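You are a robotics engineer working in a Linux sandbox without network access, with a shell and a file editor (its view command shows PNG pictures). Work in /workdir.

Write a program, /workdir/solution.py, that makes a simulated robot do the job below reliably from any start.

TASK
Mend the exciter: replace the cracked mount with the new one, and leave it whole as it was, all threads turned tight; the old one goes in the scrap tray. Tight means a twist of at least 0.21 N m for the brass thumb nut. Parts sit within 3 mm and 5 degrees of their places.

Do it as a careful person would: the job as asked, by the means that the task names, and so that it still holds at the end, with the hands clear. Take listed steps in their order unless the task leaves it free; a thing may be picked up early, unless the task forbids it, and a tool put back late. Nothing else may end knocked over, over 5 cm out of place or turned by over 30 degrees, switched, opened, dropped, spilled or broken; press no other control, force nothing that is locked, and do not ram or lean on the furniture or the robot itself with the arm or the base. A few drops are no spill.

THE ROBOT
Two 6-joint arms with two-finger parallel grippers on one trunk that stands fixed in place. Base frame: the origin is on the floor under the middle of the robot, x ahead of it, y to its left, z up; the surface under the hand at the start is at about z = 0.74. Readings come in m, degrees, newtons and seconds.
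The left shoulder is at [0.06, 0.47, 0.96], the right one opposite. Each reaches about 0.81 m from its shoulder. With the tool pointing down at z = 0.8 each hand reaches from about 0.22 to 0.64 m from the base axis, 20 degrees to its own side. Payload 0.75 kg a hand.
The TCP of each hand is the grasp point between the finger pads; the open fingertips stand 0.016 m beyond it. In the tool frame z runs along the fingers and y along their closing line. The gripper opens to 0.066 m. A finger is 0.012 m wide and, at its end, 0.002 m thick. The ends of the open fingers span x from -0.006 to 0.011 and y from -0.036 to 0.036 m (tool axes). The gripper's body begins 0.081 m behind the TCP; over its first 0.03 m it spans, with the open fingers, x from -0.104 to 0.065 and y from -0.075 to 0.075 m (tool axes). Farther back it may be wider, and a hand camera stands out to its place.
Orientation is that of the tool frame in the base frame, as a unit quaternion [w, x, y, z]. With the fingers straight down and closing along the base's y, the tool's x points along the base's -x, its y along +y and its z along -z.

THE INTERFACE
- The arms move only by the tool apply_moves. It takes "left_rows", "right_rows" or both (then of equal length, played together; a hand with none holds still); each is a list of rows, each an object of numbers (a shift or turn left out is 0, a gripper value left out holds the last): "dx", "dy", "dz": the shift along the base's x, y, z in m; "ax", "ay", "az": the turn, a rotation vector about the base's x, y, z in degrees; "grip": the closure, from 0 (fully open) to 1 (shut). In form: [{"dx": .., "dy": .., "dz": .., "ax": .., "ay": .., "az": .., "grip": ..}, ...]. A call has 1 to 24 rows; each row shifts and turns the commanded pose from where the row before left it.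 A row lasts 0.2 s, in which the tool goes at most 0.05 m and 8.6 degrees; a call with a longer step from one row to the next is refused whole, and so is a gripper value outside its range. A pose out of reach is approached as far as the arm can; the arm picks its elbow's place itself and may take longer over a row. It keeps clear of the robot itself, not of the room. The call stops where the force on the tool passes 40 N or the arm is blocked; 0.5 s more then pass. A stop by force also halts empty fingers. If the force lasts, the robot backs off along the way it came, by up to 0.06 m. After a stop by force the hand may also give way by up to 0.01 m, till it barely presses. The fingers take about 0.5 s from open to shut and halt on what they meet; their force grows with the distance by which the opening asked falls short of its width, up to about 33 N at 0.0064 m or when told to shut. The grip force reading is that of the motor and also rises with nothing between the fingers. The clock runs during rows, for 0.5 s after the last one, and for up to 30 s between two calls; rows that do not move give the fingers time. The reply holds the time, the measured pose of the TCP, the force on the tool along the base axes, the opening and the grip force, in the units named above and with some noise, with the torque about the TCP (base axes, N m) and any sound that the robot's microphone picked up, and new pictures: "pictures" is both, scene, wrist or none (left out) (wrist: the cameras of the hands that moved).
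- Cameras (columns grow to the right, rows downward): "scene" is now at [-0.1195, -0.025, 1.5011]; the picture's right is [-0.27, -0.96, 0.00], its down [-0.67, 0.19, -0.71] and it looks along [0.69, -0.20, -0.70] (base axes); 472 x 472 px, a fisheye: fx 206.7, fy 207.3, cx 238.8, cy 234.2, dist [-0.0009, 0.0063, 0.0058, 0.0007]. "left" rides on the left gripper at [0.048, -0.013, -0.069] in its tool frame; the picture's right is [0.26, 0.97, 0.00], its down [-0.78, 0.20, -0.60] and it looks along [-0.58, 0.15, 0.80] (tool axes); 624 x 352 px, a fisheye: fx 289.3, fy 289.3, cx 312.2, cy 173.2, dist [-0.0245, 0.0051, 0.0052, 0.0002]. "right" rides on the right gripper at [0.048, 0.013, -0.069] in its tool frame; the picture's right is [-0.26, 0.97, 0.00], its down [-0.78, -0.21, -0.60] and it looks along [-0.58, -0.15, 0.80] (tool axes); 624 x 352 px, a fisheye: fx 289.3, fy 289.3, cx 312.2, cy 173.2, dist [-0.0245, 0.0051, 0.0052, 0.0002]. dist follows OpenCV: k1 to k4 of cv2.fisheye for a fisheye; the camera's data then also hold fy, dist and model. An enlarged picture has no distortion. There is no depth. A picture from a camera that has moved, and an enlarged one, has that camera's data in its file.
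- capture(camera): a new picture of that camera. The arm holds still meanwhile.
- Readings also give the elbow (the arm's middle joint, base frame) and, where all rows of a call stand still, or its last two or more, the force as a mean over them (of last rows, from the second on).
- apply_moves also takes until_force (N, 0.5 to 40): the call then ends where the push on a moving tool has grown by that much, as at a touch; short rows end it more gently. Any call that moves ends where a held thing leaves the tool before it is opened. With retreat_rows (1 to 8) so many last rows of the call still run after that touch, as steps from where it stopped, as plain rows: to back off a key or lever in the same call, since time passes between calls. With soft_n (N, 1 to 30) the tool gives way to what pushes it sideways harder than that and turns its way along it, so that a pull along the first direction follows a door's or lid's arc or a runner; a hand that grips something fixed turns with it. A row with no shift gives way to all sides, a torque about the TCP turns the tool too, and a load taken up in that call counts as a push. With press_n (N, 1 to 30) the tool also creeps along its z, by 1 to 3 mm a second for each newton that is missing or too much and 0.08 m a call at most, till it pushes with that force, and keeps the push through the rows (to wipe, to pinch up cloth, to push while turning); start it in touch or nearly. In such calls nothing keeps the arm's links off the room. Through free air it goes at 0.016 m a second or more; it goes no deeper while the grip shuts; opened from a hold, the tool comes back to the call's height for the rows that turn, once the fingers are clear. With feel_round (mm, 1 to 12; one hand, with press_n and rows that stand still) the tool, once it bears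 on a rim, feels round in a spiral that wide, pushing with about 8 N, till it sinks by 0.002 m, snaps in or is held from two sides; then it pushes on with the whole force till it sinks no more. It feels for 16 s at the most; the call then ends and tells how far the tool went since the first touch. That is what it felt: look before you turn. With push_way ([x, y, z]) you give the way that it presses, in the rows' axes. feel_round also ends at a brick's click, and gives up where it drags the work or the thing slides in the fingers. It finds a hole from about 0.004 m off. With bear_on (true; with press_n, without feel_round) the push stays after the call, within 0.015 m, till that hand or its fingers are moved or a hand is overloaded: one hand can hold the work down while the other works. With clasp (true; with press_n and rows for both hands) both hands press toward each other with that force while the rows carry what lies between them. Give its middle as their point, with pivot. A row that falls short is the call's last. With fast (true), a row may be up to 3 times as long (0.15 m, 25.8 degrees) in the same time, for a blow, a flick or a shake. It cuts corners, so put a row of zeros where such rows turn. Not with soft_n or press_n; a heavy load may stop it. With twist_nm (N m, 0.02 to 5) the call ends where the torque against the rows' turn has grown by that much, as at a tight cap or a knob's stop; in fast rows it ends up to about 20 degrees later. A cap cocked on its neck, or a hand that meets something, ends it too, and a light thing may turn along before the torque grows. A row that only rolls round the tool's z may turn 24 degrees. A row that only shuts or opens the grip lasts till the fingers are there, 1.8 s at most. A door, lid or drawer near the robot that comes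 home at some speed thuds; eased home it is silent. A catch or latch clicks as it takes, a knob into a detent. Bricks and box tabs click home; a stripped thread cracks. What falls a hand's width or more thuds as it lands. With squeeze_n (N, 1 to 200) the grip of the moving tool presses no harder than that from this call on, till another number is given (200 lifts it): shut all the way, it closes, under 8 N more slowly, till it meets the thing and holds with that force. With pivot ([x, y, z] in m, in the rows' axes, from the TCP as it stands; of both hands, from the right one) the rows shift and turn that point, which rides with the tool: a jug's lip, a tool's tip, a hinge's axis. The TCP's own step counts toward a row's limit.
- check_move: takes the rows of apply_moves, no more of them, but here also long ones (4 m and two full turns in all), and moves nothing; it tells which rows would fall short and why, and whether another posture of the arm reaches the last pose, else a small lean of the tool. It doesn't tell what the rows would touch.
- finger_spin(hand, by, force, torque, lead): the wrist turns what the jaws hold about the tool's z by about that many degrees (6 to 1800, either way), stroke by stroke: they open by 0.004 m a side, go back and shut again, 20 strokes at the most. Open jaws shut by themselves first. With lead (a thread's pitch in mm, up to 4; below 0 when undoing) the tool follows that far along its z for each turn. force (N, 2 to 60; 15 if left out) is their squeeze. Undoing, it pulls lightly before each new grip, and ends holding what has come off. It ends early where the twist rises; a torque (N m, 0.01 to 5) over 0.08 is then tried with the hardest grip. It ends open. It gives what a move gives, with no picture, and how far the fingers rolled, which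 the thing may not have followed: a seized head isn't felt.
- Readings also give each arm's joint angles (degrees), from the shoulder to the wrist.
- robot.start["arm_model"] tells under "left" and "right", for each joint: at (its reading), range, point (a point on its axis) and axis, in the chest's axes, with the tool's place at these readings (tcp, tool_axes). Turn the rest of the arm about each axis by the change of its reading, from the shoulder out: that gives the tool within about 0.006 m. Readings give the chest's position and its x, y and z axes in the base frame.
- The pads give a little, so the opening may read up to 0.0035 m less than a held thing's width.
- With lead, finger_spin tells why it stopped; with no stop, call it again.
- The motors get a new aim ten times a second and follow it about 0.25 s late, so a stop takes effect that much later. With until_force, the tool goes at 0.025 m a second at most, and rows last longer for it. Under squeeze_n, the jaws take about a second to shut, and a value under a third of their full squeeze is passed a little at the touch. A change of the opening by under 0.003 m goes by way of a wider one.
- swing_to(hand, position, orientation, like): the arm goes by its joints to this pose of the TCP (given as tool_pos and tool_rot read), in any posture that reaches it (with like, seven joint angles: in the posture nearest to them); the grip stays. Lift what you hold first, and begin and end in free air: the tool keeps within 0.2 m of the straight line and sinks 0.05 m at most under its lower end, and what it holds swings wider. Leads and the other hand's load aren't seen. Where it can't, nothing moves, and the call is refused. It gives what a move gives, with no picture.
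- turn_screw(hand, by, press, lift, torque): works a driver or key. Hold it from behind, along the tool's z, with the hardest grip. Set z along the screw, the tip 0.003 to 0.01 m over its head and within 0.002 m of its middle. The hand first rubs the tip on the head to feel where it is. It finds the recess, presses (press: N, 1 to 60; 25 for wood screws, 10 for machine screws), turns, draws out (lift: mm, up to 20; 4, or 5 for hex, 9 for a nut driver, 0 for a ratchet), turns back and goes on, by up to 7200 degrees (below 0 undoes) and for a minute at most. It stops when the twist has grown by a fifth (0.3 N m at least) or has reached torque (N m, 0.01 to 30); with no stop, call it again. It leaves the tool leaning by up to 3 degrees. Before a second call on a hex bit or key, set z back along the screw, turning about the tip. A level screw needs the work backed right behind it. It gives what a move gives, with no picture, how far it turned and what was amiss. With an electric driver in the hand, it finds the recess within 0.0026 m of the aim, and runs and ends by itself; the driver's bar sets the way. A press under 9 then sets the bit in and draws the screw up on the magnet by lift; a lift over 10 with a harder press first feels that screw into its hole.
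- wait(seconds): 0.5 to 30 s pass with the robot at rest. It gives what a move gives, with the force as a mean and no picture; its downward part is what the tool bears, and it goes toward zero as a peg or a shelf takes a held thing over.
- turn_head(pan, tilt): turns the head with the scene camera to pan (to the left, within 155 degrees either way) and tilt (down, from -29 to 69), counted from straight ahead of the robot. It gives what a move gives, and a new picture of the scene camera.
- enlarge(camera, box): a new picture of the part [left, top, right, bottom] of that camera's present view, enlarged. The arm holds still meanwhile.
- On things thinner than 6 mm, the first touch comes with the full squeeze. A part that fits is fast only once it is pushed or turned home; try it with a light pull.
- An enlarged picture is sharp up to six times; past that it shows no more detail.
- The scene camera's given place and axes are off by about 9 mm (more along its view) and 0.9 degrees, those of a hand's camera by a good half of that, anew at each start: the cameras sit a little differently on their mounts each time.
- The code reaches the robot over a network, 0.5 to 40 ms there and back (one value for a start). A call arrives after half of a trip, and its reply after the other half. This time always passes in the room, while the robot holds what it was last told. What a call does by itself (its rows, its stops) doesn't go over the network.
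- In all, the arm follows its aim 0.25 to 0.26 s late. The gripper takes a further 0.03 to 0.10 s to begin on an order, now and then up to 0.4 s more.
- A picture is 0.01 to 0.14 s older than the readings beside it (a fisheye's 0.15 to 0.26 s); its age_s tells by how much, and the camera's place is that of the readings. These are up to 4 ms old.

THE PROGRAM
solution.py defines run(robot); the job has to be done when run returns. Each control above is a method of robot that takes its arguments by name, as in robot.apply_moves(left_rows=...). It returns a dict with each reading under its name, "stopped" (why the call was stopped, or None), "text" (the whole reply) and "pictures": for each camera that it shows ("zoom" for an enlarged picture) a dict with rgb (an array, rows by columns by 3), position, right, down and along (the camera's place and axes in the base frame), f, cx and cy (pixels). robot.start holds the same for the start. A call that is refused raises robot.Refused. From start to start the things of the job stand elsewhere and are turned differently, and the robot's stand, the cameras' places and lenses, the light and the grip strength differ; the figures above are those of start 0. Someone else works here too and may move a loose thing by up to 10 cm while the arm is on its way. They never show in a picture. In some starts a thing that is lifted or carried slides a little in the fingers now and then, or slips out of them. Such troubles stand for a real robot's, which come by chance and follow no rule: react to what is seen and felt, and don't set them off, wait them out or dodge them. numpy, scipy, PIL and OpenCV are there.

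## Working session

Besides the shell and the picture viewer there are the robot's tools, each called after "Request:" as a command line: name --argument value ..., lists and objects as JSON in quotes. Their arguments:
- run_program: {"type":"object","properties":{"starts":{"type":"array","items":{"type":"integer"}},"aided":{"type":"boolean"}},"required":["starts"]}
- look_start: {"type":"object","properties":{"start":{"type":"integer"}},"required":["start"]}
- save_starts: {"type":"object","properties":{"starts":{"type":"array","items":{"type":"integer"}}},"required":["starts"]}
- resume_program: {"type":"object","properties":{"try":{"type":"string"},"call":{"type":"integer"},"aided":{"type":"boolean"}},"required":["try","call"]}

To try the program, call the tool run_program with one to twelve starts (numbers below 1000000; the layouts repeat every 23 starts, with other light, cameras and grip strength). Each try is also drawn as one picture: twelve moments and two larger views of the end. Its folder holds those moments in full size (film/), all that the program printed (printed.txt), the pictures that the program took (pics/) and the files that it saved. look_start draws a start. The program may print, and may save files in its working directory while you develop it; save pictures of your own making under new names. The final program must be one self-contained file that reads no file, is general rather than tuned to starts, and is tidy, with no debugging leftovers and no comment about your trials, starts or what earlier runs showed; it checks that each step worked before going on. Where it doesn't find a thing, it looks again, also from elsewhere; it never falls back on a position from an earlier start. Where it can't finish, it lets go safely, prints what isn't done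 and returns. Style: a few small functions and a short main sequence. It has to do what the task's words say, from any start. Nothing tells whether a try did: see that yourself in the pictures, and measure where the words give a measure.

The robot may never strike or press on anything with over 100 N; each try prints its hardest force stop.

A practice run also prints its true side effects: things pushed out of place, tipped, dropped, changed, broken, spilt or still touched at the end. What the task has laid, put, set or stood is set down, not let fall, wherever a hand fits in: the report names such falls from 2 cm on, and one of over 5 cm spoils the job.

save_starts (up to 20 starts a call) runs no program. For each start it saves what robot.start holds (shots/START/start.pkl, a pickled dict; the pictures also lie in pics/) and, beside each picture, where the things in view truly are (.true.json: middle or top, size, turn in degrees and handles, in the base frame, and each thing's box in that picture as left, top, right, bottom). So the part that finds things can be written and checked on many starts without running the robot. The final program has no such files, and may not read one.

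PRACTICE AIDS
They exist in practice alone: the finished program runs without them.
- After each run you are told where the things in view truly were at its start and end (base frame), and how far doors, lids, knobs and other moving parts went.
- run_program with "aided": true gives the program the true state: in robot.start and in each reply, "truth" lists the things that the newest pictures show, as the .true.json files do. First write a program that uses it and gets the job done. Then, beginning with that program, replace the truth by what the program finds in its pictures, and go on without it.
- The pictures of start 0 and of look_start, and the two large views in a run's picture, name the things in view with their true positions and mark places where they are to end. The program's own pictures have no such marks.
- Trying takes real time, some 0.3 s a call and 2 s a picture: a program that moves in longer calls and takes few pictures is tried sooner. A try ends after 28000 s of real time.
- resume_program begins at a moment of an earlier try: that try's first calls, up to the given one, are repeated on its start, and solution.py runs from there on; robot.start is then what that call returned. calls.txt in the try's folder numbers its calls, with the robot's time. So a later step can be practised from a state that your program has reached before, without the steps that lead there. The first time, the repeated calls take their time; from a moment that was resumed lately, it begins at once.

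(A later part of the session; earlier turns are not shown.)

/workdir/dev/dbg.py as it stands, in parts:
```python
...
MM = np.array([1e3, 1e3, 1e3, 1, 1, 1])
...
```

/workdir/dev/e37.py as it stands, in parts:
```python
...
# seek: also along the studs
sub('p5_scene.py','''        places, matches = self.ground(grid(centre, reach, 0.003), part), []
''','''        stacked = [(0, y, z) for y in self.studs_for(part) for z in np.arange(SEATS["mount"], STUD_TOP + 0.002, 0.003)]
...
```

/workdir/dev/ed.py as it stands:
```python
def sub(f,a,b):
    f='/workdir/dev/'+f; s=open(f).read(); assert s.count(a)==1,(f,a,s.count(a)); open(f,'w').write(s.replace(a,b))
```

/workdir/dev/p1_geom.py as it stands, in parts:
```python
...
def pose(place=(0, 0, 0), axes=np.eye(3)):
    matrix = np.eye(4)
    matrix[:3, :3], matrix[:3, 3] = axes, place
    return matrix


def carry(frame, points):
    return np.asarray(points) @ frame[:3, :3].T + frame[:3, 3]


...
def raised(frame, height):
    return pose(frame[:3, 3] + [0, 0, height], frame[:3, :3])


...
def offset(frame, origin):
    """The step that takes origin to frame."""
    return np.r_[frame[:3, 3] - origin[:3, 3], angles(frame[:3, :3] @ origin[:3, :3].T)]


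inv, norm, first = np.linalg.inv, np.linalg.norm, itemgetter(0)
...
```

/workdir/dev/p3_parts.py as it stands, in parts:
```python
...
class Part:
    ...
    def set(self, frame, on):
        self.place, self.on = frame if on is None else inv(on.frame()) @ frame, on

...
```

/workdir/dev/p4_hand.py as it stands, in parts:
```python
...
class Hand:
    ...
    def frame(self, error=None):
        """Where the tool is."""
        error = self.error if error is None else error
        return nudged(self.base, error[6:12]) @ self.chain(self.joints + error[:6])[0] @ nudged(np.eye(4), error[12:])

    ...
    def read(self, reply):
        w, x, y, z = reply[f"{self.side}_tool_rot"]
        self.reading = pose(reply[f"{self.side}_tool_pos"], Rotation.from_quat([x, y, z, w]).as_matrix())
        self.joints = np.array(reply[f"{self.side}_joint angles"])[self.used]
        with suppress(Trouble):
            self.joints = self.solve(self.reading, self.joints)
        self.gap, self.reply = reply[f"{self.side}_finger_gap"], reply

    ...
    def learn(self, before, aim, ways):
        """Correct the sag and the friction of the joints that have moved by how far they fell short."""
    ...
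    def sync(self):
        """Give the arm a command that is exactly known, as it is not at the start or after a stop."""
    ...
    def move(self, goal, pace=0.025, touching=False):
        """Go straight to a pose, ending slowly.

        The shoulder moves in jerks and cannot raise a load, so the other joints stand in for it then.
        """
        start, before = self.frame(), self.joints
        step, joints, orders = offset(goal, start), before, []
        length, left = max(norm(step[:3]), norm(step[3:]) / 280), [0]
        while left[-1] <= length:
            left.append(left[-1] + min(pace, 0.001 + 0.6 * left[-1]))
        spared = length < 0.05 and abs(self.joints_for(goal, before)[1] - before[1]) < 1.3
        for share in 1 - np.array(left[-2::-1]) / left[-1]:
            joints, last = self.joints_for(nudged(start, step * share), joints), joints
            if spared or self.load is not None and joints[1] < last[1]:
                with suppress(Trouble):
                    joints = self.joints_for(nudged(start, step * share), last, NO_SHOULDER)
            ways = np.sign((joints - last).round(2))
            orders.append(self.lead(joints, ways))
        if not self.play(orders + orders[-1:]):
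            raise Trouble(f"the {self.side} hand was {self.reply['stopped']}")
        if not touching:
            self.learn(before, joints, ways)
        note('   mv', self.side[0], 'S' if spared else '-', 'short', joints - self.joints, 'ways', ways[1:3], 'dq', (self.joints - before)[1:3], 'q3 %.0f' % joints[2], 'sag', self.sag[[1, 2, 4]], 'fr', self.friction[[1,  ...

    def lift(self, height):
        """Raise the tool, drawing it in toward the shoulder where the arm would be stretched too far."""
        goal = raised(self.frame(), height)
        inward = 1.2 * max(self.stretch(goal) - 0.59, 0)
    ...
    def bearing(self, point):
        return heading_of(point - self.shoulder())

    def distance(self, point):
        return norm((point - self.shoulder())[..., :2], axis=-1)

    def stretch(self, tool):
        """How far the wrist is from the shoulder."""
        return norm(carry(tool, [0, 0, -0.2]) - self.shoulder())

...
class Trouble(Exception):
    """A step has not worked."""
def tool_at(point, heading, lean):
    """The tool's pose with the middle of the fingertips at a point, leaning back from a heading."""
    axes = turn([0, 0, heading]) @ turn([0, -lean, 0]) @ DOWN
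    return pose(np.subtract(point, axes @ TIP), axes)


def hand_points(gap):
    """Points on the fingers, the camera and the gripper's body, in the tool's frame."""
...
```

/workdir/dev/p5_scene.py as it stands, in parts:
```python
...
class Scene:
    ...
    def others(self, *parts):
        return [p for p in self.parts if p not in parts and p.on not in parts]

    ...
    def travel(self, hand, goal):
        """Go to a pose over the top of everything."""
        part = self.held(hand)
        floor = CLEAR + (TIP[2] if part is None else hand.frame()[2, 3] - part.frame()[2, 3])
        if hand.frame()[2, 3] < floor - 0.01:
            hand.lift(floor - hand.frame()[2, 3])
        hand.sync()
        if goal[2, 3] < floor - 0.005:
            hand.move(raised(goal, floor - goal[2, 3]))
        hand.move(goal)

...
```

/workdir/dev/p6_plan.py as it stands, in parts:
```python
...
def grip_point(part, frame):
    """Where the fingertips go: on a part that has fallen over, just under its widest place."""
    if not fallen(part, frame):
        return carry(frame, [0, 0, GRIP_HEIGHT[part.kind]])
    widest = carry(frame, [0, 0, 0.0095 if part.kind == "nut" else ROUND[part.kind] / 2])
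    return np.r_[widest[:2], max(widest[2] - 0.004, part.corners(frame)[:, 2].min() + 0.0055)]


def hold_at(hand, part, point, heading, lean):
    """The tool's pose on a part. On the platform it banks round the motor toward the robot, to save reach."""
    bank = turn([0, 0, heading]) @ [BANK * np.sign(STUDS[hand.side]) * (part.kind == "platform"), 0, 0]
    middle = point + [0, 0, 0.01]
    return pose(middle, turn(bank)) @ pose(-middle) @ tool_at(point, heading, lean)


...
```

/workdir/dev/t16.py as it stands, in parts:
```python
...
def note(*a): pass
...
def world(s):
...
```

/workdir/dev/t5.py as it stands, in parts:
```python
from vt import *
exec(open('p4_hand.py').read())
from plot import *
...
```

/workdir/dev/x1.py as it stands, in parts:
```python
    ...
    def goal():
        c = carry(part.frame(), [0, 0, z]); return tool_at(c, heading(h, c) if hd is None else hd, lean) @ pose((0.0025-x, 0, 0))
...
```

```bash
cd /workdir/dev; export OMP_NUM_THREADS=1; python - <<'EOF'
exec(open('/workdir/dev/ed.py').read())
sub('p4_hand.py','''            raise Trouble(f"the {self.side} hand was {self.reply['stopped']}")
        if not touching:
            self.learn(before, joints, ways)
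''','''            raise Trouble(f"the {self.side} hand was {self.reply['stopped']}")
        if not touching and norm(offset(goal, self.frame())[:3]) > 0.03:
            note('STUCK', offset(goal, self.frame()) * MM, self.joints, joints)  # DBG
            self.sync()
            raise Trouble(f"the {self.side} hand does not get where it is sent")
        if not touching:
            self.learn(before, joints, ways)
''')
sub('p5_scene.py','''        """Go to a pose over the top of everything."""
''','''        """Go to a pose over the top of everything. A wide turn leads through the arm's own bearing."""
''')
sub('p5_scene.py','''        if goal[2, 3] < floor - 0.005:
            hand.move(raised(goal, floor - goal[2, 3]))
''','''        above = raised(goal, floor - goal[2, 3])
        if norm(offset(goal, hand.frame())[3:]) > 110 and part is not self.platform:
            middle = (hand.frame() + above)[:3, 3] / 2
            hand.move(tool_at(middle, hand.bearing(middle), 15))
        if goal[2, 3] < floor - 0.005:
            hand.move(above)
''')
EOF
head -20 t16.py; cat > t29.py <<'EOF'
import sys
src=open('t16.py').read().split('for s in map')[0]; exec(src)
for s,name,pt in ((3,'bushes',(67,-56.7)),(11,'nuts',(85,-16.5)),(13,'nuts',(101,-24)),(14,'nuts',(140,41)),(1,'nuts',(129,-32))):
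    sc,bed=world(s); sc.nuts[1].set(pose((.08,-.25,0)),None); p=getattr(sc,name)[1]; p.set(pose((pt[0]/1e3,pt[1]/1e3,0)),None); point=grip_point(p,p.frame()); print(s,name,pt)
    for hand in sc.hands:
        out=[]
        for lean in range(10,50,5):
          for room in (.014,):
            for h in hand.bearing(point)+np.arange(-90,91,7.5):
                tool=hold_at(hand,p,point,h,lean); P=carry(tool,hand_points(.03+room)); g=min(q.distance(P).min() for q in sc.others(p))
                out.append((g*1e3,hand.stretch(tool)*1e3,hand.stretch(raised(tool,.105))*1e3,lean,h-hand.bearing(point)))
        ok=[o for o in out if o[0]>2]
        print('  ',hand.side,'dist %.0f'%(hand.distance(point)*1e3),[np.round(o).astype(int).tolist() for o in sorted(ok,key=lambda o:o[2])[:3]])
EOF
python t29.py
```

```text
# offline dry run of the planner over the known layouts
import json, pickle, sys, glob
for f in sorted(glob.glob('p[0-9]_*.py')): exec(open(f).read())
def note(*a): pass
class R: pass
def world(s):
    r=R(); r.start=pickle.load(open(f'/workdir/shots/{s}/start.pkl','rb'))
    T=json.load(open(f'/workdir/shots/{s}/pics/000_scene.true.json'))['things']
    bed=[t for t in T if t['name']=='exciter bed'][0]
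    W=pose([*bed['centre'][:2],0.752],turn([0,0,bed['yaw']+90]))
    sc=Scene(r)
    for h in sc.hands: h.base=inv(W)
    m=max([t for t in T if t['name']=='mount'],key=lambda t:norm(np.subtract(t['centre'],bed['centre'])))
    sc.spare.set(pose(carry(inv(W),m['centre'])*[1,1,0]),None); sc.tray.set(pose((-.025,-.245,0)),None); sc.parts+=[sc.spare,sc.tray]
    return sc,bed
def d(p): return '%d,%d%s'%(*(p.place[:2,3]*1e3).round(), '^' if p.place[2,3]>.01 else '')
def c(sc,p,end): w=plan(sc,p,p.frame(),end); return '%d%s%d'%(w.cost,w.hand.side[0],w.take.lean)+(' s%.0f,%.0f'%tuple(1e3*w.hand.stretch(hold_at(w.hand,p,grip_point(p,f),*h[1:])) for f,h in ((p.frame(),w.take),(end,w.put))) if p.kind=='platform' else '') if w.hand else 'X'
for s in map(int,sys.argv[1:]):
    sc,bed=world(s); line=f'{s:2} {bed["centre"][:2]} {bed["yaw"]:.0f}'
    st=list(zip(STUDS.values(),sc.nuts,sc.bushes))
3 bushes (67, -56.7)
   left dist 717 []
   right dist 660 []
11 nuts (85, -16.5)
   left dist 702 [[2, 643, 649, 30, -52], [2, 651, 659, 25, -52], [2, 656, 662, 30, -60]]
   right dist 700 [[2, 630, 636, 30, 45], [2, 641, 647, 30, 53], [2, 640, 647, 25, 45]]
13 nuts (101, -24)
   left dist 719 [[2, 648, 654, 30, -45], [2, 660, 666, 30, -53], [2, 659, 666, 25, -45]]
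   right dist 707 [[2, 617, 624, 30, 30], [2, 626, 632, 30, 37], [2, 625, 633, 25, 22]]
14 nuts (140, 41)
   left dist 761 [[2, 655, 661, 30, 0], [2, 656, 662, 30, 8], [2, 659, 665, 30, -15]]
   right dist 719 [[2, 614, 620, 30, -8], [2, 622, 628, 30, -22], [2, 622, 628, 30, 22]]
1 nuts (129, -32)
   left dist 743 [[2, 653, 659, 30, -30], [2, 657, 664, 25, 15], [2, 662, 667, 30, -38]]
   right dist 723 [[2, 617, 623, 30, 0], [2, 626, 632, 30, 22], [2, 633, 639, 30, 30]]
```

```bash
cd /workdir/dev && cat final.sh && ./final.sh && wc /workdir/solution.py && awk 'length>120' /workdir/solution.py | head; grep -n "DBG\|note(\|shot(" /workdir/solution.py | head; ls /workdir/runs | tail -5
```

```text
#!/bin/bash
cd /workdir/dev; cat p[0-9]_*.py | grep -v '# DBG$' > ../solution.py; python -m py_compile ../solution.py
 1486  9091 73045 /workdir/solution.py
045_start2
045_start3
045_start5
045_start6
045_start7
```

```bash
cd /workdir/dev && cat p1_geom.py p2_view.py
```

```text
"""Mend the exciter: take it apart, swap the cracked mount for the new one and put it together again.

Things are found by fitting the edges of their shapes to the pictures. The arms read their poses only roughly, so each
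hand corrects its own from what its camera sees of the things that are already known. Every step is checked in a
picture or by the twist on the wrist, and is tried again where it has not worked.
"""
from collections import namedtuple
from contextlib import suppress
from itertools import product
from operator import itemgetter

import cv2
import numpy as np
from scipy.spatial import ConvexHull
from scipy.spatial.transform import Rotation

# ---------------------------------------------------------------- poses (4 x 4, metres and degrees)


def turn(vector):
    return Rotation.from_rotvec(vector, degrees=True).as_matrix()


def angles(matrix):
    return Rotation.from_matrix(matrix[:3, :3]).as_rotvec(degrees=True)


def pose(place=(0, 0, 0), axes=np.eye(3)):
    matrix = np.eye(4)
    matrix[:3, :3], matrix[:3, 3] = axes, place
    return matrix


def carry(frame, points):
    return np.asarray(points) @ frame[:3, :3].T + frame[:3, 3]


def nudged(frame, step):
    """The frame shifted by step[:3] and turned about its origin by step[3:], both in the outer axes."""
    return pose(frame[:3, 3] + step[:3], turn(step[3:]) @ frame[:3, :3])


def raised(frame, height):
    return pose(frame[:3, 3] + [0, 0, height], frame[:3, :3])


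def heading_of(vector):
    return np.degrees(np.arctan2(vector[1], vector[0]))


def tilt_of(frame):
    return np.degrees(np.arccos(np.clip(frame[2, 2], -1, 1)))


def offset(frame, origin):
    """The step that takes origin to frame."""
    return np.r_[frame[:3, 3] - origin[:3, 3], angles(frame[:3, :3] @ origin[:3, :3].T)]


inv, norm, first = np.linalg.inv, np.linalg.norm, itemgetter(0)


class Solid:
    """A convex piece of a thing, given by its corners. A drawn one shows its edges, a firm one is in the way."""

    def __init__(self, corners, drawn=True, firm=True):
        hull = ConvexHull(corners)
        self.drawn, self.firm = drawn, firm
        self.planes, face = np.unique(hull.equations.round(6) + 0.0, axis=0, return_inverse=True)
        edges = [(*np.delete(simplex, k), face[i], face[j]) for i, simplex in enumerate(hull.simplices)
                 for k, j in enumerate(hull.neighbors[i]) if face[i] < face[j]]
        edges = np.array(edges)
        self.ends, self.sides = hull.points[edges[:, :2]], edges[:, 2:]
        self.sharp = np.einsum("ij,ij->i", *self.planes[self.sides.T, :3]) < 0.8

    def outline(self, eye):
        """The edges that face the eye: the silhouette and the creases."""
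        facing = (self.planes @ np.r_[eye, 1] > 0)[self.sides].sum(1)
        return self.ends[(facing == 1) | (facing == 2) & self.sharp]

    def hides(self, eye, points, skin=0.0003):
        start = self.planes @ np.r_[eye, 1] + skin
        slope = (points - eye) @ self.planes[:, :3].T
        cross = -start / np.where(np.abs(slope) < 1e-12, 1e-12, slope)
        enter = np.where(slope < 0, cross, 0).max(1)
        return enter < np.where(slope >= 0, cross, 1).min(1).clip(max=1)


def box(x, y, low, high, at=(0, 0), rounded=0, **kind):
    arc = rounded * (1 - np.array([(1, 0), (0.866, 0.5), (0.5, 0.866), (0, 1)]))
    return Solid([(at[0] + a * (x / 2 - dx), at[1] + b * (y / 2 - dy), z)
                  for a in (-1, 1) for b in (-1, 1) for dx, dy in arc for z in (low, high)], **kind)


def lathe(*rings, at=(0, 0), lying=None):
    """A round solid through rings of (radius, height); lying puts its axis along y at that height."""
    spoke = np.linspace(0, 2 * np.pi, 32, endpoint=False)
    points = np.array([(at[0] + r * np.cos(a), at[1] + r * np.sin(a), h) for r, h in rings for a in spoke])
    return Solid(points if lying is None else points[:, [0, 2, 1]] + [0, 0, lying])


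class View:
    """One picture, with its lens and its edges."""

    def __init__(self, picture):
        self.rgb, self.screens, self.share = picture["rgb"], [], 0
        self.focal = np.array([picture["f"], picture.get("fy", picture["f"])])
        self.centre, self.dist = np.array([picture["cx"], picture["cy"]]), picture.get("dist")
        axes = np.array([picture["right"], picture["down"], picture["along"]]).T
        self.pose = pose(picture["position"], Rotation.from_matrix(axes).as_matrix())
        self.lab = cv2.cvtColor(self.rgb.astype(np.float32) / 255, cv2.COLOR_RGB2Lab)
        smooth = cv2.GaussianBlur(self.lab, (0, 0), 0.8)
        gx, gy = cv2.Sobel(smooth, -1, 1, 0, scale=0.125), cv2.Sobel(smooth, -1, 0, 1, scale=0.125)
        self.slopes = np.dstack([gx, gy])
        field = np.dstack([(gx * gx - gy * gy).sum(2), 2 * (gx * gy).sum(2)])
        self.field = field / (norm(field, axis=2, keepdims=True) + 3.0 ** 2)

    def project(self, points):
        """Pixels of points given in the camera's frame."""
        flat, depth = points[..., :2], points[..., 2:]
        if self.dist is None:
            return flat / np.maximum(depth, 1e-4) * self.focal + self.centre
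        radius = norm(flat, axis=-1, keepdims=True) + 1e-12
        theta = np.arctan2(radius, depth)
        return flat / radius * theta * np.polyval([*self.dist[::-1], 1], theta ** 2) * self.focal + self.centre

    def sample(self, image, pixels):
        pixels = np.float32(pixels)
        return cv2.remap(image, pixels[..., 0], pixels[..., 1], cv2.INTER_LINEAR)

    def contour(self, things, screens=(), spacing=3.0):
        """Points and directions along the visible edges of things, a list of (solids, frame)."""
        eye, points, ways = self.pose[:3, 3], [], []
        for solids, frame in things:
            ends = carry(frame, np.vstack([s.outline(carry(inv(frame), eye)) for s in solids if s.drawn]))
            span = ends[:, 1] - ends[:, 0]
            sight = ends.mean(1) - eye
            seen = norm(np.cross(span, sight), axis=1) / (sight ** 2).sum(1) * self.focal[0]
            mark = np.arange(0.5, seen.sum() / spacing) * spacing
            edge = np.searchsorted(np.cumsum(seen), mark)
            points.append(ends[edge, 1] - span[edge] * ((np.cumsum(seen)[edge] - mark) / seen[edge])[:, None])
            ways.append(span[edge] / norm(span[edge], axis=1, keepdims=True))
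        points, ways = np.vstack(points), np.vstack(ways)
        local = carry(inv(self.pose), points)
        pixels = self.project(local)
        keep = (pixels > 3).all(1) & (pixels < np.array(self.rgb.shape[1::-1]) - 4).all(1)
        keep &= local[:, 2] > 0.5 * norm(local, axis=1)
        points, ways = points[keep], ways[keep]
        for solids, frame in [*things, *screens]:
            back = inv(frame)
            for solid in [solid for solid in solids if solid.firm]:
                keep = ~solid.hides(carry(back, eye), carry(back, points))
                points, ways = points[keep], ways[keep]
        return points, ways

    def flow(self, points, ways, pivot):
        """Pixels of edge points, the edges' normals, and how the pixels move with a step about the pivot."""
        back = inv(self.pose)
        pixels = self.project(carry(back, points))
        shift = np.stack([self.project(carry(back, points + 1e-5 * e)) - pixels for e in np.eye(3)], -1) / 1e-5
        along = np.einsum("nij,nj->ni", shift, ways)
        normals = along[:, ::-1] * [1, -1] / norm(along, axis=1, keepdims=True)
        return pixels, normals, np.concatenate([shift, np.radians(np.cross((points - pivot)[:, None], shift))], 2)

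    def support(self, field, pixels, normals):
        """For each row of pixels, how well the edges there agree with these normals."""
        double = np.c_[normals[:, 0] ** 2 - normals[:, 1] ** 2, 2 * normals.prod(1)]
        return self.sample(field, pixels).reshape(len(pixels), -1) @ double.ravel() / len(normals)

    def unexplained(self, things, blur):
        """The edges that do not belong to these things."""
        field = self.field.copy()
        for pixel in self.project(carry(inv(self.pose), self.contour(things, spacing=1.5)[0])) if things else []:
            cv2.circle(field, pixel.round().astype(int).tolist(), 2, (0, 0), -1)
        return cv2.GaussianBlur(field, (0, 0), blur)

    def scores(self, field, things, frame, shifts):
        """For each shift of a frame, how well the things that ride on it lie on edges."""
        points, ways = self.contour([(solids, frame @ place) for solids, place in things])
        if len(points) < 12:
            return np.zeros(len(shifts))
        points, ways = points[::len(points) // 70 + 1], ways[::len(points) // 70 + 1]
        pixels = self.project(carry(inv(self.pose), points + shifts[:, None]))
        return self.support(field, pixels, self.flow(points, ways, frame[:3, 3])[1])

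    def scan(self, field, things, frame, shifts):
        """The best score among these shifts, and the frame so shifted."""
        scores = self.scores(field, things, frame, shifts)
        return scores.max(), pose(shifts[scores.argmax()]) @ frame

    def search(self, pixels, normals, motion, spread):
        """The step, within about spread, that lays most of the contour on edges."""
        rng = np.random.default_rng(0)
        motion = motion @ spread
        steps = rng.normal(size=(3000, 6))
        steps[0] = 0
        across = np.einsum("ni,nij->nj", normals, motion)
        reach = np.sqrt((across ** 2).sum(1).mean())
        blur = max(reach / 3, 1.5)
        while True:
            field = cv2.GaussianBlur(self.field, (0, 0), blur)
            shape = np.linalg.cholesky(inv(across.T @ across / len(across) / blur ** 2 + 4 * np.eye(6)))
            for _ in range(4):
                moved = pixels + (steps @ motion.reshape(-1, 6).T).reshape(len(steps), -1, 2)
                score = self.support(field, moved, normals) * (1 - 0.01 * (steps ** 2).sum(1))
                best = steps[np.argsort(-score)[:60]]
                steps = np.vstack([best, np.repeat(best, 10, 0) + rng.normal(size=(600, 6)) @ shape.T * 0.5])
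            if blur <= 1.5:
                return spread @ best[0]
            blur = max(blur / 1.7, 1.5)

    def nearest_edges(self, pixels, normals, reach):
        """How far along each normal the nearest clear edge lies, and how clear it is (0 to 1)."""
        marks = np.arange(-reach - 1, reach + 1.1, 0.5)
        line = pixels[:, None] + marks[:, None] * normals[:, None]
        slope = sum(self.sample(self.slopes[..., 3 * k:3 * k + 3], line) * normals[:, None, None, k] for k in (0, 1))
        size = norm(slope, axis=2)
        left, middle, right = size[:, :-2], size[:, 1:-1], size[:, 2:]
        merit = np.sqrt(middle) * ((middle > left) & (middle >= right)) * np.exp(-(marks[1:-1] / reach) ** 2)
        rows, peak = np.arange(len(pixels)), merit.argmax(1)
        left, middle, right = left[rows, peak], middle[rows, peak], right[rows, peak]
        finer = 0.25 * (right - left) / np.maximum(2 * middle - left - right, 1e-6)
        return marks[peak + 1] + finer.clip(-0.3, 0.3), (merit.max(1) > 0) * middle ** 2 / (middle ** 2 + 1.5 ** 2)

    def fit(self, things, frame, spread, screens=()):
        """Where things that ride on one frame are: the frame, its covariance and the share of matching edges.

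        The frame is sought within spread: six standard deviations, or a matrix of them.
        """
        spread = np.diag(spread) if np.ndim(spread) == 1 else spread
        guess, information, share = frame, inv(spread @ spread.T), 0.0
        prior = information
        for reach in (None, None, 4, 3, 2, 2):
            points, ways = self.contour([(solids, frame @ place) for solids, place in things], screens)
            if len(points) < 12:
                return guess, inv(prior), 0.0
            pixels, normals, motion = self.flow(points, ways, frame[:3, 3])
            if reach is None:
                some = slice(None, None, len(points) // 300 + 1)
                width = spread if frame is guess else spread / 4
                frame = nudged(frame, self.search(pixels[some], normals[some], motion[some], width))
                continue
            miss, clear = self.nearest_edges(pixels, normals, reach)
            across, step = np.einsum("ni,nij->nj", normals, motion), np.zeros(6)
            for _ in range(6):
                match = clear / (1 + ((miss - across @ step) / (0.3 * reach)) ** 2) ** 2
                information = across.T * (0.5 * match) @ across + prior
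                step = np.linalg.solve(information, across.T @ (0.5 * match * miss) - prior @ offset(frame, guess))
            frame, share = nudged(frame, step), np.mean(clear * (np.abs(miss - across @ step) < 1))
        return frame, inv(information), share
```

```bash
cd /workdir/dev && cat p3_parts.py p4_hand.py
```

```text
# ---------------------------------------------------------------- shapes, each standing on its own origin

def finger(side):
    """The wedge at the end of a finger and the rest of it, with the inner face of the tip at y = 0."""
    wedge = [(-2.6, 0, 16), (7.6, 0, 16), (-2.6, 2.2, 16), (7.2, 2.2, 16),
             (-18.4, 4.4, -28.7), (16, 4.4, -28.7), (-18.4, 20.7, -28.7), (16.4, 20.7, -28.7)]
    root = [(x, y, z) for z, xs, ys in ((-26, (-19, 17), (3, 21)), (-45, (-26, 30), (4, 28)), (-80, (-28, 30), (4, 28)))
            for x in xs for y in ys]
    scale = np.array([1, side, 1]) / 1000
    return [Solid(wedge * scale), Solid(root * scale, drawn=False)]


def bore(height, y=0):
    return lathe((0.0045, 0), (0.0045, height), at=(0, y))


FINGERS = {side: finger(side) for side in (1, -1)}
STUDS = {"left": 0.078, "right": -0.078}
STUD_TOP, UNDER_THREAD = 0.079, 0.054
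SEATS = {"mount": 0.014, "platform": 0.038, "bush": 0.046, "nut": 0.061}
ROUND = {"mount": 0.024, "bush": 0.015, "nut": 0.015}
SHAPES = {
    "board": [box(0.27, 0.66, -0.012, 0, at=(0.035, 0))],
    "bed": [box(0.1, 0.23, 0, 0.0136)],
    "studs": [lathe((0.004, 0.014), (0.004, 0.0778), (0.003, STUD_TOP), at=(0, y)) for y in STUDS.values()],
    "nut": [lathe((0.008, 0), (0.008, 0.005)), lathe((0.0148, 0.005), (0.0148, 0.015)), bore(0.015)],
    "bush": [lathe((0.015, 0), (0.015, 0.015)), bore(0.015)],
    "mount": [lathe((0.02, 0), (0.02, 0.024)), bore(0.024)],
    "platform": [box(0.052, 0.2, 0, 0.008), *[bore(0.008, y) for y in STUDS.values()], box(0.03, 0.034, 0.008, 0.018),
                 lathe((0.019, -0.022), (0.021, -0.02), (0.021, 0.02), (0.019, 0.022), lying=0.034),
                 lathe((0.012, -0.032), (0.012, 0.032), lying=0.028)],
    "tray": [box(0.1, 0.12, 0.0297, 0.03, rounded=0.0075, firm=False), box(0.094, 0.114, 0, 0.004, drawn=False),
             *[box(0.003, 0.11, 0, 0.03, at=(x, 0), drawn=False) for x in (-0.0485, 0.0485)],
             *[box(0.09, 0.003, 0, 0.03, at=(0, y), drawn=False) for y in (-0.0585, 0.0585)]],
}


class Part:
    """A thing with its place on whatever carries it: the bed, the tray, a hand or, with None, the bench.

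    It notes whether it shows faintly, its place in the hand when gripped, and the hand's lean if it is put aslant.
    """

    def __init__(self, name, place, on=None):
        self.name, self.kind, self.place, self.on = name, name.split()[-1], place, on
        self.faint, self.gripped, self.aslant = False, None, None

    def frame(self):
        return self.place if self.on is None else self.on.frame() @ self.place

    def set(self, frame, on):
        self.place, self.on = frame if on is None else inv(on.frame()) @ frame, on

    def thing(self):
        return SHAPES[self.kind], self.frame()

    def corners(self, frame):
        return carry(frame, np.vstack([solid.ends.reshape(-1, 3) for solid in SHAPES[self.kind]]))

    def distance(self, points):
        """How far the points are from it at least; below zero inside it."""
        local = carry(inv(self.frame()), points)
        return np.min([(local @ s.planes[:, :3].T + s.planes[:, 3]).max(1) for s in SHAPES[self.kind] if s.firm], 0)


# ---------------------------------------------------------------- the arms

OPEN = 0.066
TIP = np.array([0.002, 0, 0.016])
DOWN = np.diag([-1.0, 1.0, -1.0])
SAG = np.array([0, -1.7, -0.65, 0, 0, 0])
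FRICTION = np.array([0.12, 1.45, 0.5, 0.2, 0.35, 0.4])
LOAD = np.array([0, -0.8, -0.5, 0, 0, 0])
# An arm's errors: those of its six joints, of its base's pose and of its tool's pose.
DOUBT = [1, 0.7, 0.7, 2.5, 2.5, 3.5] + [0.015, 0.015, 0.012, 0.1, 0.1, 1.5] + [0.0008] * 3 + [0.3] * 3
DRIFT = [0] * 6 + [0.0004] * 3 + [0] * 6 + [0.05] * 3
JOINTS, NO_SHOULDER, LIGHT = [0, 1, 2, 3, 4, 5], [0, 2, 3, 4, 5], [0, 3, 4, 5]


class Hand:
    """One arm. Its poses are in the bed's frame, corrected by what its camera has seen."""

    def __init__(self, robot, side, base):
        self.robot, self.side, self.base = robot, side, base
        model, chest = robot.start["arm_model"][side], np.array(robot.start["chest position"])
        self.used = np.any(model["axis"], axis=1)
        self.home, self.pivots = np.array(model["at"])[self.used], np.array(model["point"])[self.used] + chest
        self.axes = np.array(model["axis"])[self.used]
        self.axes /= norm(self.axes, axis=1, keepdims=True)
        self.tool = pose(model["tcp"] + chest, Rotation.from_matrix(np.transpose(model["tool_axes"])).as_matrix())
        self.error, self.doubt = np.zeros(18), np.diag(np.square(DOUBT))
        self.sag, self.friction, self.load = SAG.copy(), FRICTION.copy(), None
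        self.read(robot.start)
        self.order, self.synced, self.camera, self.width = self.reading, False, None, OPEN

    def chain(self, joints):
        """The tool's pose at these joint angles, and its step for a degree of each joint."""
        link, axes, pivots = np.eye(4), [], []
        for axis, pivot, matrix in zip(self.axes, self.pivots, turn(self.axes * (joints - self.home)[:, None])):
            axes.append(link[:3, :3] @ axis)
            pivots.append(carry(link, pivot))
            link = link @ pose(pivot - matrix @ pivot, matrix)
        tool = link @ self.tool
        return tool, np.vstack([np.radians(np.cross(axes, tool[:3, 3] - np.array(pivots))).T, np.transpose(axes)])

    def solve(self, goal, joints, free=JOINTS):
        """The joint angles that come nearest to a pose; the light joints alone cannot mind its height."""
        weights, joints = np.array([1000, 1000, 1000 * (free != LIGHT), 0.3, 0.3, 1.5]), joints.copy()
        for _ in range(40):
            tool, jacobian = self.chain(joints)
            miss = offset(goal, tool) * weights
            step = np.linalg.lstsq(jacobian[:, free] * weights[:, None], miss, rcond=None)[0]
            joints[free] += step / max(1, np.abs(step).max() / 10)
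            if np.abs(step).max() < 1e-3:
                return joints
        raise Trouble(f"a pose is out of the {self.side} arm's reach")

    def frame(self, error=None):
        """Where the tool is."""
        error = self.error if error is None else error
        return nudged(self.base, error[6:12]) @ self.chain(self.joints + error[:6])[0] @ nudged(np.eye(4), error[12:])

    def joints_for(self, goal, near, free=JOINTS):
        goal = inv(nudged(self.base, self.error[6:12])) @ goal @ inv(nudged(np.eye(4), self.error[12:]))
        return self.solve(goal, near + self.error[:6], free) - self.error[:6]

    def read(self, reply):
        w, x, y, z = reply[f"{self.side}_tool_rot"]
        self.reading = pose(reply[f"{self.side}_tool_pos"], Rotation.from_quat([x, y, z, w]).as_matrix())
        self.joints = np.array(reply[f"{self.side}_joint angles"])[self.used]
        with suppress(Trouble):
            self.joints = self.solve(self.reading, self.joints)
        self.gap, self.reply = reply[f"{self.side}_finger_gap"], reply

    def lead(self, joints, ways=0):
        """The command that brings the joints to these angles from these sides, against weight and friction."""
        lag = self.sag + self.friction * ways
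        lag[1] *= abs(self.chain(joints)[1][2, 1]) / np.radians(0.6)
        return self.chain(joints + lag + (0 if self.load is None else self.load))[0]

    def learn(self, before, aim, ways):
        """Correct the sag and the friction of the joints that have moved by how far they fell short."""
        short = (aim - self.joints).clip(-1, 1) * (ways * (self.joints - before) > 0.3)
        if self.load is None:
            self.sag += 0.25 * short
            self.friction = (self.friction + 0.1 * short * ways).clip(0.5 * FRICTION, 2 * FRICTION)
        else:
            self.load += 0.4 * short

    def sync(self):
        """Give the arm a command that is exactly known, as it is not at the start or after a stop."""
        self.order = self.lead(self.joints)
        like = np.zeros(len(self.used))
        like[self.used] = self.joints
        orientation = np.roll(Rotation.from_matrix(self.order[:3, :3]).as_quat(), 1)
        self.read(self.robot.swing_to(hand=self.side, position=self.order[:3, 3].tolist(),
                                      orientation=orientation.tolist(), like=like.tolist()))
        self.synced = not self.reply["stopped"]

    def play(self, orders, **options):
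        """Command the arm through a list of poses and gaps. False if the call was stopped."""
        rows = []
        for order in orders:
            if np.ndim(order) == 0:
                rows.append({"grip": float(np.clip(1 - order / OPEN, 0, 1))})
                continue
            step = offset(order, self.order).round(7)
            rolls = norm(step[:3]) < 1e-6 and norm(np.cross(step[3:], order[:3, 2])) < 1e-3
            count = int(max(norm(step[:3]) / 0.045, norm(step[3:]) / (23 if rolls else 8.2))) + 1
            rows += [dict(zip(("dx", "dy", "dz", "ax", "ay", "az"), (step / count).tolist()))] * count
            self.order = order
        for row in range(0, len(rows), 24):
            self.read(self.robot.apply_moves(**{f"{self.side}_rows": rows[row:row + 24]}, **options))
            if self.reply["stopped"]:
                note("STOPPED", self.reply["stopped"])  # DBG
                self.order, self.synced = self.reading, False
                return False
        return True

    def move(self, goal, pace=0.025, touching=False):
        """Go straight to a pose, ending slowly.

        The shoulder moves in jerks and cannot raise a load, so the other joints stand in for it then.
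        """
        start, before = self.frame(), self.joints
        step, joints, orders = offset(goal, start), before, []
        length, left = max(norm(step[:3]), norm(step[3:]) / 280), [0]
        while left[-1] <= length:
            left.append(left[-1] + min(pace, 0.001 + 0.6 * left[-1]))
        spared = length < 0.05 and abs(self.joints_for(goal, before)[1] - before[1]) < 1.3
        for share in 1 - np.array(left[-2::-1]) / left[-1]:
            joints, last = self.joints_for(nudged(start, step * share), joints), joints
            if spared or self.load is not None and joints[1] < last[1]:
                with suppress(Trouble):
                    joints = self.joints_for(nudged(start, step * share), last, NO_SHOULDER)
            ways = np.sign((joints - last).round(2))
            orders.append(self.lead(joints, ways))
        if not self.play(orders + orders[-1:]):
            raise Trouble(f"the {self.side} hand was {self.reply['stopped']}")
        if not touching and norm(offset(goal, self.frame())[:3]) > 0.03:
            note('STUCK', offset(goal, self.frame()) * MM, self.joints, joints)  # DBG
            self.sync()
            raise Trouble(f"the {self.side} hand does not get where it is sent")
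        if not touching:
            self.learn(before, joints, ways)
        note('   mv', self.side[0], 'S' if spared else '-', 'short', joints - self.joints, 'ways', ways[1:3], 'dq', (self.joints - before)[1:3], 'q3 %.0f' % joints[2], 'sag', self.sag[[1, 2, 4]], 'fr', self.friction[[1, 2, 4]], 'miss', offset(goal, self.frame()) * MM, '' if self.load is None else self.load)  # DBG

    def lift(self, height):
        """Raise the tool, drawing it in toward the shoulder where the arm would be stretched too far."""
        goal = raised(self.frame(), height)
        inward = 1.2 * max(self.stretch(goal) - 0.59, 0)
        self.move(pose(turn([0, 0, self.bearing(goal[:3, 3])]) @ [-inward, 0, 0]) @ goal)

    def settle(self, goal, across, height, tries=6):
        """Bring the tool within these distances of a pose by small steps, with the shoulder at rest."""
        extra = np.zeros(6)
        for k in range(tries):
            miss = offset(goal, self.frame())
            if norm(miss[:2]) < across and abs(miss[2]) < height:
                break
            aim = self.joints_for(goal, self.joints, LIGHT if abs(miss[2]) < height else NO_SHOULDER)
            ways = np.sign((aim - self.joints).round(1))
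            self.play([self.lead(aim + extra, ways)] * 2)
            extra += 0.5 * (aim - self.joints).clip(-0.6, 0.6) * np.abs(ways)
        miss = offset(goal, self.frame())
        note('   settle', k, miss * MM)  # DBG
        return norm(miss[:2]) < 2 * across and abs(miss[2]) < 2 * height

    def feel(self, goal, twisting):
        """Bear lightly on what lies under a pose and feel round it with the light joints, till the hand sinks."""
        extra = np.zeros(6)
        for k in range(9):
            size = max(k - 2, 0) / 3000
            step = size * np.array([np.cos(2.4 * k), np.sin(2.4 * k), 0, 0, 0, 600 * twisting * np.sin(1.3 * k)])
            above = self.frame()[2, 3] > goal[2, 3] + 0.002
            aim = self.joints_for(nudged(goal, step), self.joints, NO_SHOULDER if above else LIGHT)
            aim[2] += np.degrees(0.001 if above else 0.005) / abs(np.degrees(self.chain(aim)[1][2, 2]))
            self.play([self.lead(aim + extra, np.sign((aim - self.joints).round(1)))] * 2)
            note('   feel', k, offset(self.frame(), goal) * MM, step[:2] * 1e3, np.array(self.reply[self.side + '_contact_force']))  # DBG
            if self.frame()[2, 3] < goal[2, 3] - 0.0035:
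                return
            extra[LIGHT] = (0.7 * extra + 0.5 * (aim - self.joints)).clip(-0.8, 0.8)[LIGHT]

    def relax(self):
        """Take all push off the joints, so that the arm rests where it is."""
        self.play([self.lead(self.joints)])

    def rolled(self, degrees):
        """The arm's command, turned about the hand's own axis."""
        return self.order @ pose(axes=turn([0, 0, degrees]))

    def grip(self, gap, **options):
        self.play([gap, self.order], **options)
        return self.gap

    def grips(self):
        """Whether the fingers have stopped at the width of what they were shut on."""
        return -0.008 < self.gap - self.width < 0.003

    def fingers(self, tool):
        return [(FINGERS[side], tool @ pose((0, side * self.gap / 2, 0))) for side in (1, -1)]

    def calibrate(self):
        """Find the camera's place on the hand from the open fingers in its picture."""
        view = View(self.robot.capture(camera=self.side)["pictures"][self.side])
        view.pose = inv(self.reading) @ view.pose
        tool, _, share = view.fit(self.fingers(np.eye(4)), np.eye(4), [0.006, 0.004, 0.007, 0.3, 0.3, 0.3])
        note('cal', self.side, share)  # DBG
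        if share < 0.5:
            raise Trouble(f"the {self.side} hand's camera does not show its fingers")
        self.camera = inv(tool) @ view.pose

    def picture(self):
        self.read(self.robot.apply_moves(**{f"{self.side}_rows": [{}]}, pictures="wrist"))
        view = View(self.reply["pictures"][self.side])
        view.pose, view.screens = self.frame() @ self.camera, self.fingers(self.frame())
        return view

    def register(self, view, things, screens):
        """Learn from the known things in a new picture where the hand is."""
        tool, sizes = self.frame(), np.sqrt(np.diag(self.doubt)) / 100
        effect = np.transpose([offset(self.frame(self.error + e), tool) for e in np.diag(sizes)]) / sizes
        self.doubt += np.diag(np.square(DRIFT))
        prior = effect @ self.doubt @ effect.T
        room = np.linalg.cholesky(prior + np.diag(np.square([0.0015] * 3 + [0.4] * 3)))
        anchor = pose(tool[:3, 3])
        found, blur, share = view.fit([(solids, inv(anchor) @ frame) for solids, frame in things], anchor, room,
                                      [*view.screens, *screens])
        seen = offset(anchor @ inv(found) @ tool, tool)
        if share > 0.45:
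            gain = self.doubt @ effect.T @ inv(prior + blur)
            self.error, self.doubt = self.error + gain @ seen, self.doubt - gain @ effect @ self.doubt
        view.pose, view.screens, view.share = self.frame() @ self.camera, self.fingers(self.frame()), share
        note("look", self.side, seen * MM, share)  # DBG
        return view

    def shoulder(self):
        return carry(self.base, self.pivots[1])

    def bearing(self, point):
        return heading_of(point - self.shoulder())

    def distance(self, point):
        return norm((point - self.shoulder())[..., :2], axis=-1)

    def stretch(self, tool):
        """How far the wrist is from the shoulder."""
        return norm(carry(tool, [0, 0, -0.2]) - self.shoulder())

    def slopes(self, tool):
        """By how many degrees the upper arm rises, the wrist bends, and the forearm rolls to bend it that way."""
        arm = carry(tool, [0, 0, -0.2]) - self.shoulder()
        line, fold = np.degrees([np.arctan2(arm[2], norm(arm[:2])), np.arccos(min(norm(arm) / 0.606, 1))])
        ahead, aside, up = tool[:3, 2] @ turn([0, 0, heading_of(arm)]) @ turn([0, fold - line, 0])
        return line + fold, np.degrees(np.arccos(ahead)), abs(heading_of([-up, aside]))


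class Trouble(Exception):
    """A step has not worked."""


def tool_at(point, heading, lean):
    """The tool's pose with the middle of the fingertips at a point, leaning back from a heading."""
    axes = turn([0, 0, heading]) @ turn([0, -lean, 0]) @ DOWN
    return pose(np.subtract(point, axes @ TIP), axes)


def hand_points(gap):
    """Points on the fingers, the camera and the gripper's body, in the tool's frame."""
    fingers = [(x, side * (gap * 500 + y), 16 - d) for d in (*range(0, 40, 4), 45, 60) for side in (1, -1)
               for x in (-3 - 0.35 * d, 2, 8 + 0.2 * d) for y in (0.1 * d, 2 + 0.41 * d)]
    camera = [(x, y, -55) for x in (30, 50, 70) for y in (-35, -12, 12, 35)]
    body = [(x, y, -81) for x in range(-100, 71, 17) for y in range(-75, 76, 15)]
    body += [(x, y, z) for x in (-100, 65) for y in range(-60, 61, 20) for z in range(-100, -181, -20)]
    return np.array(fingers + camera + body) / 1000
```

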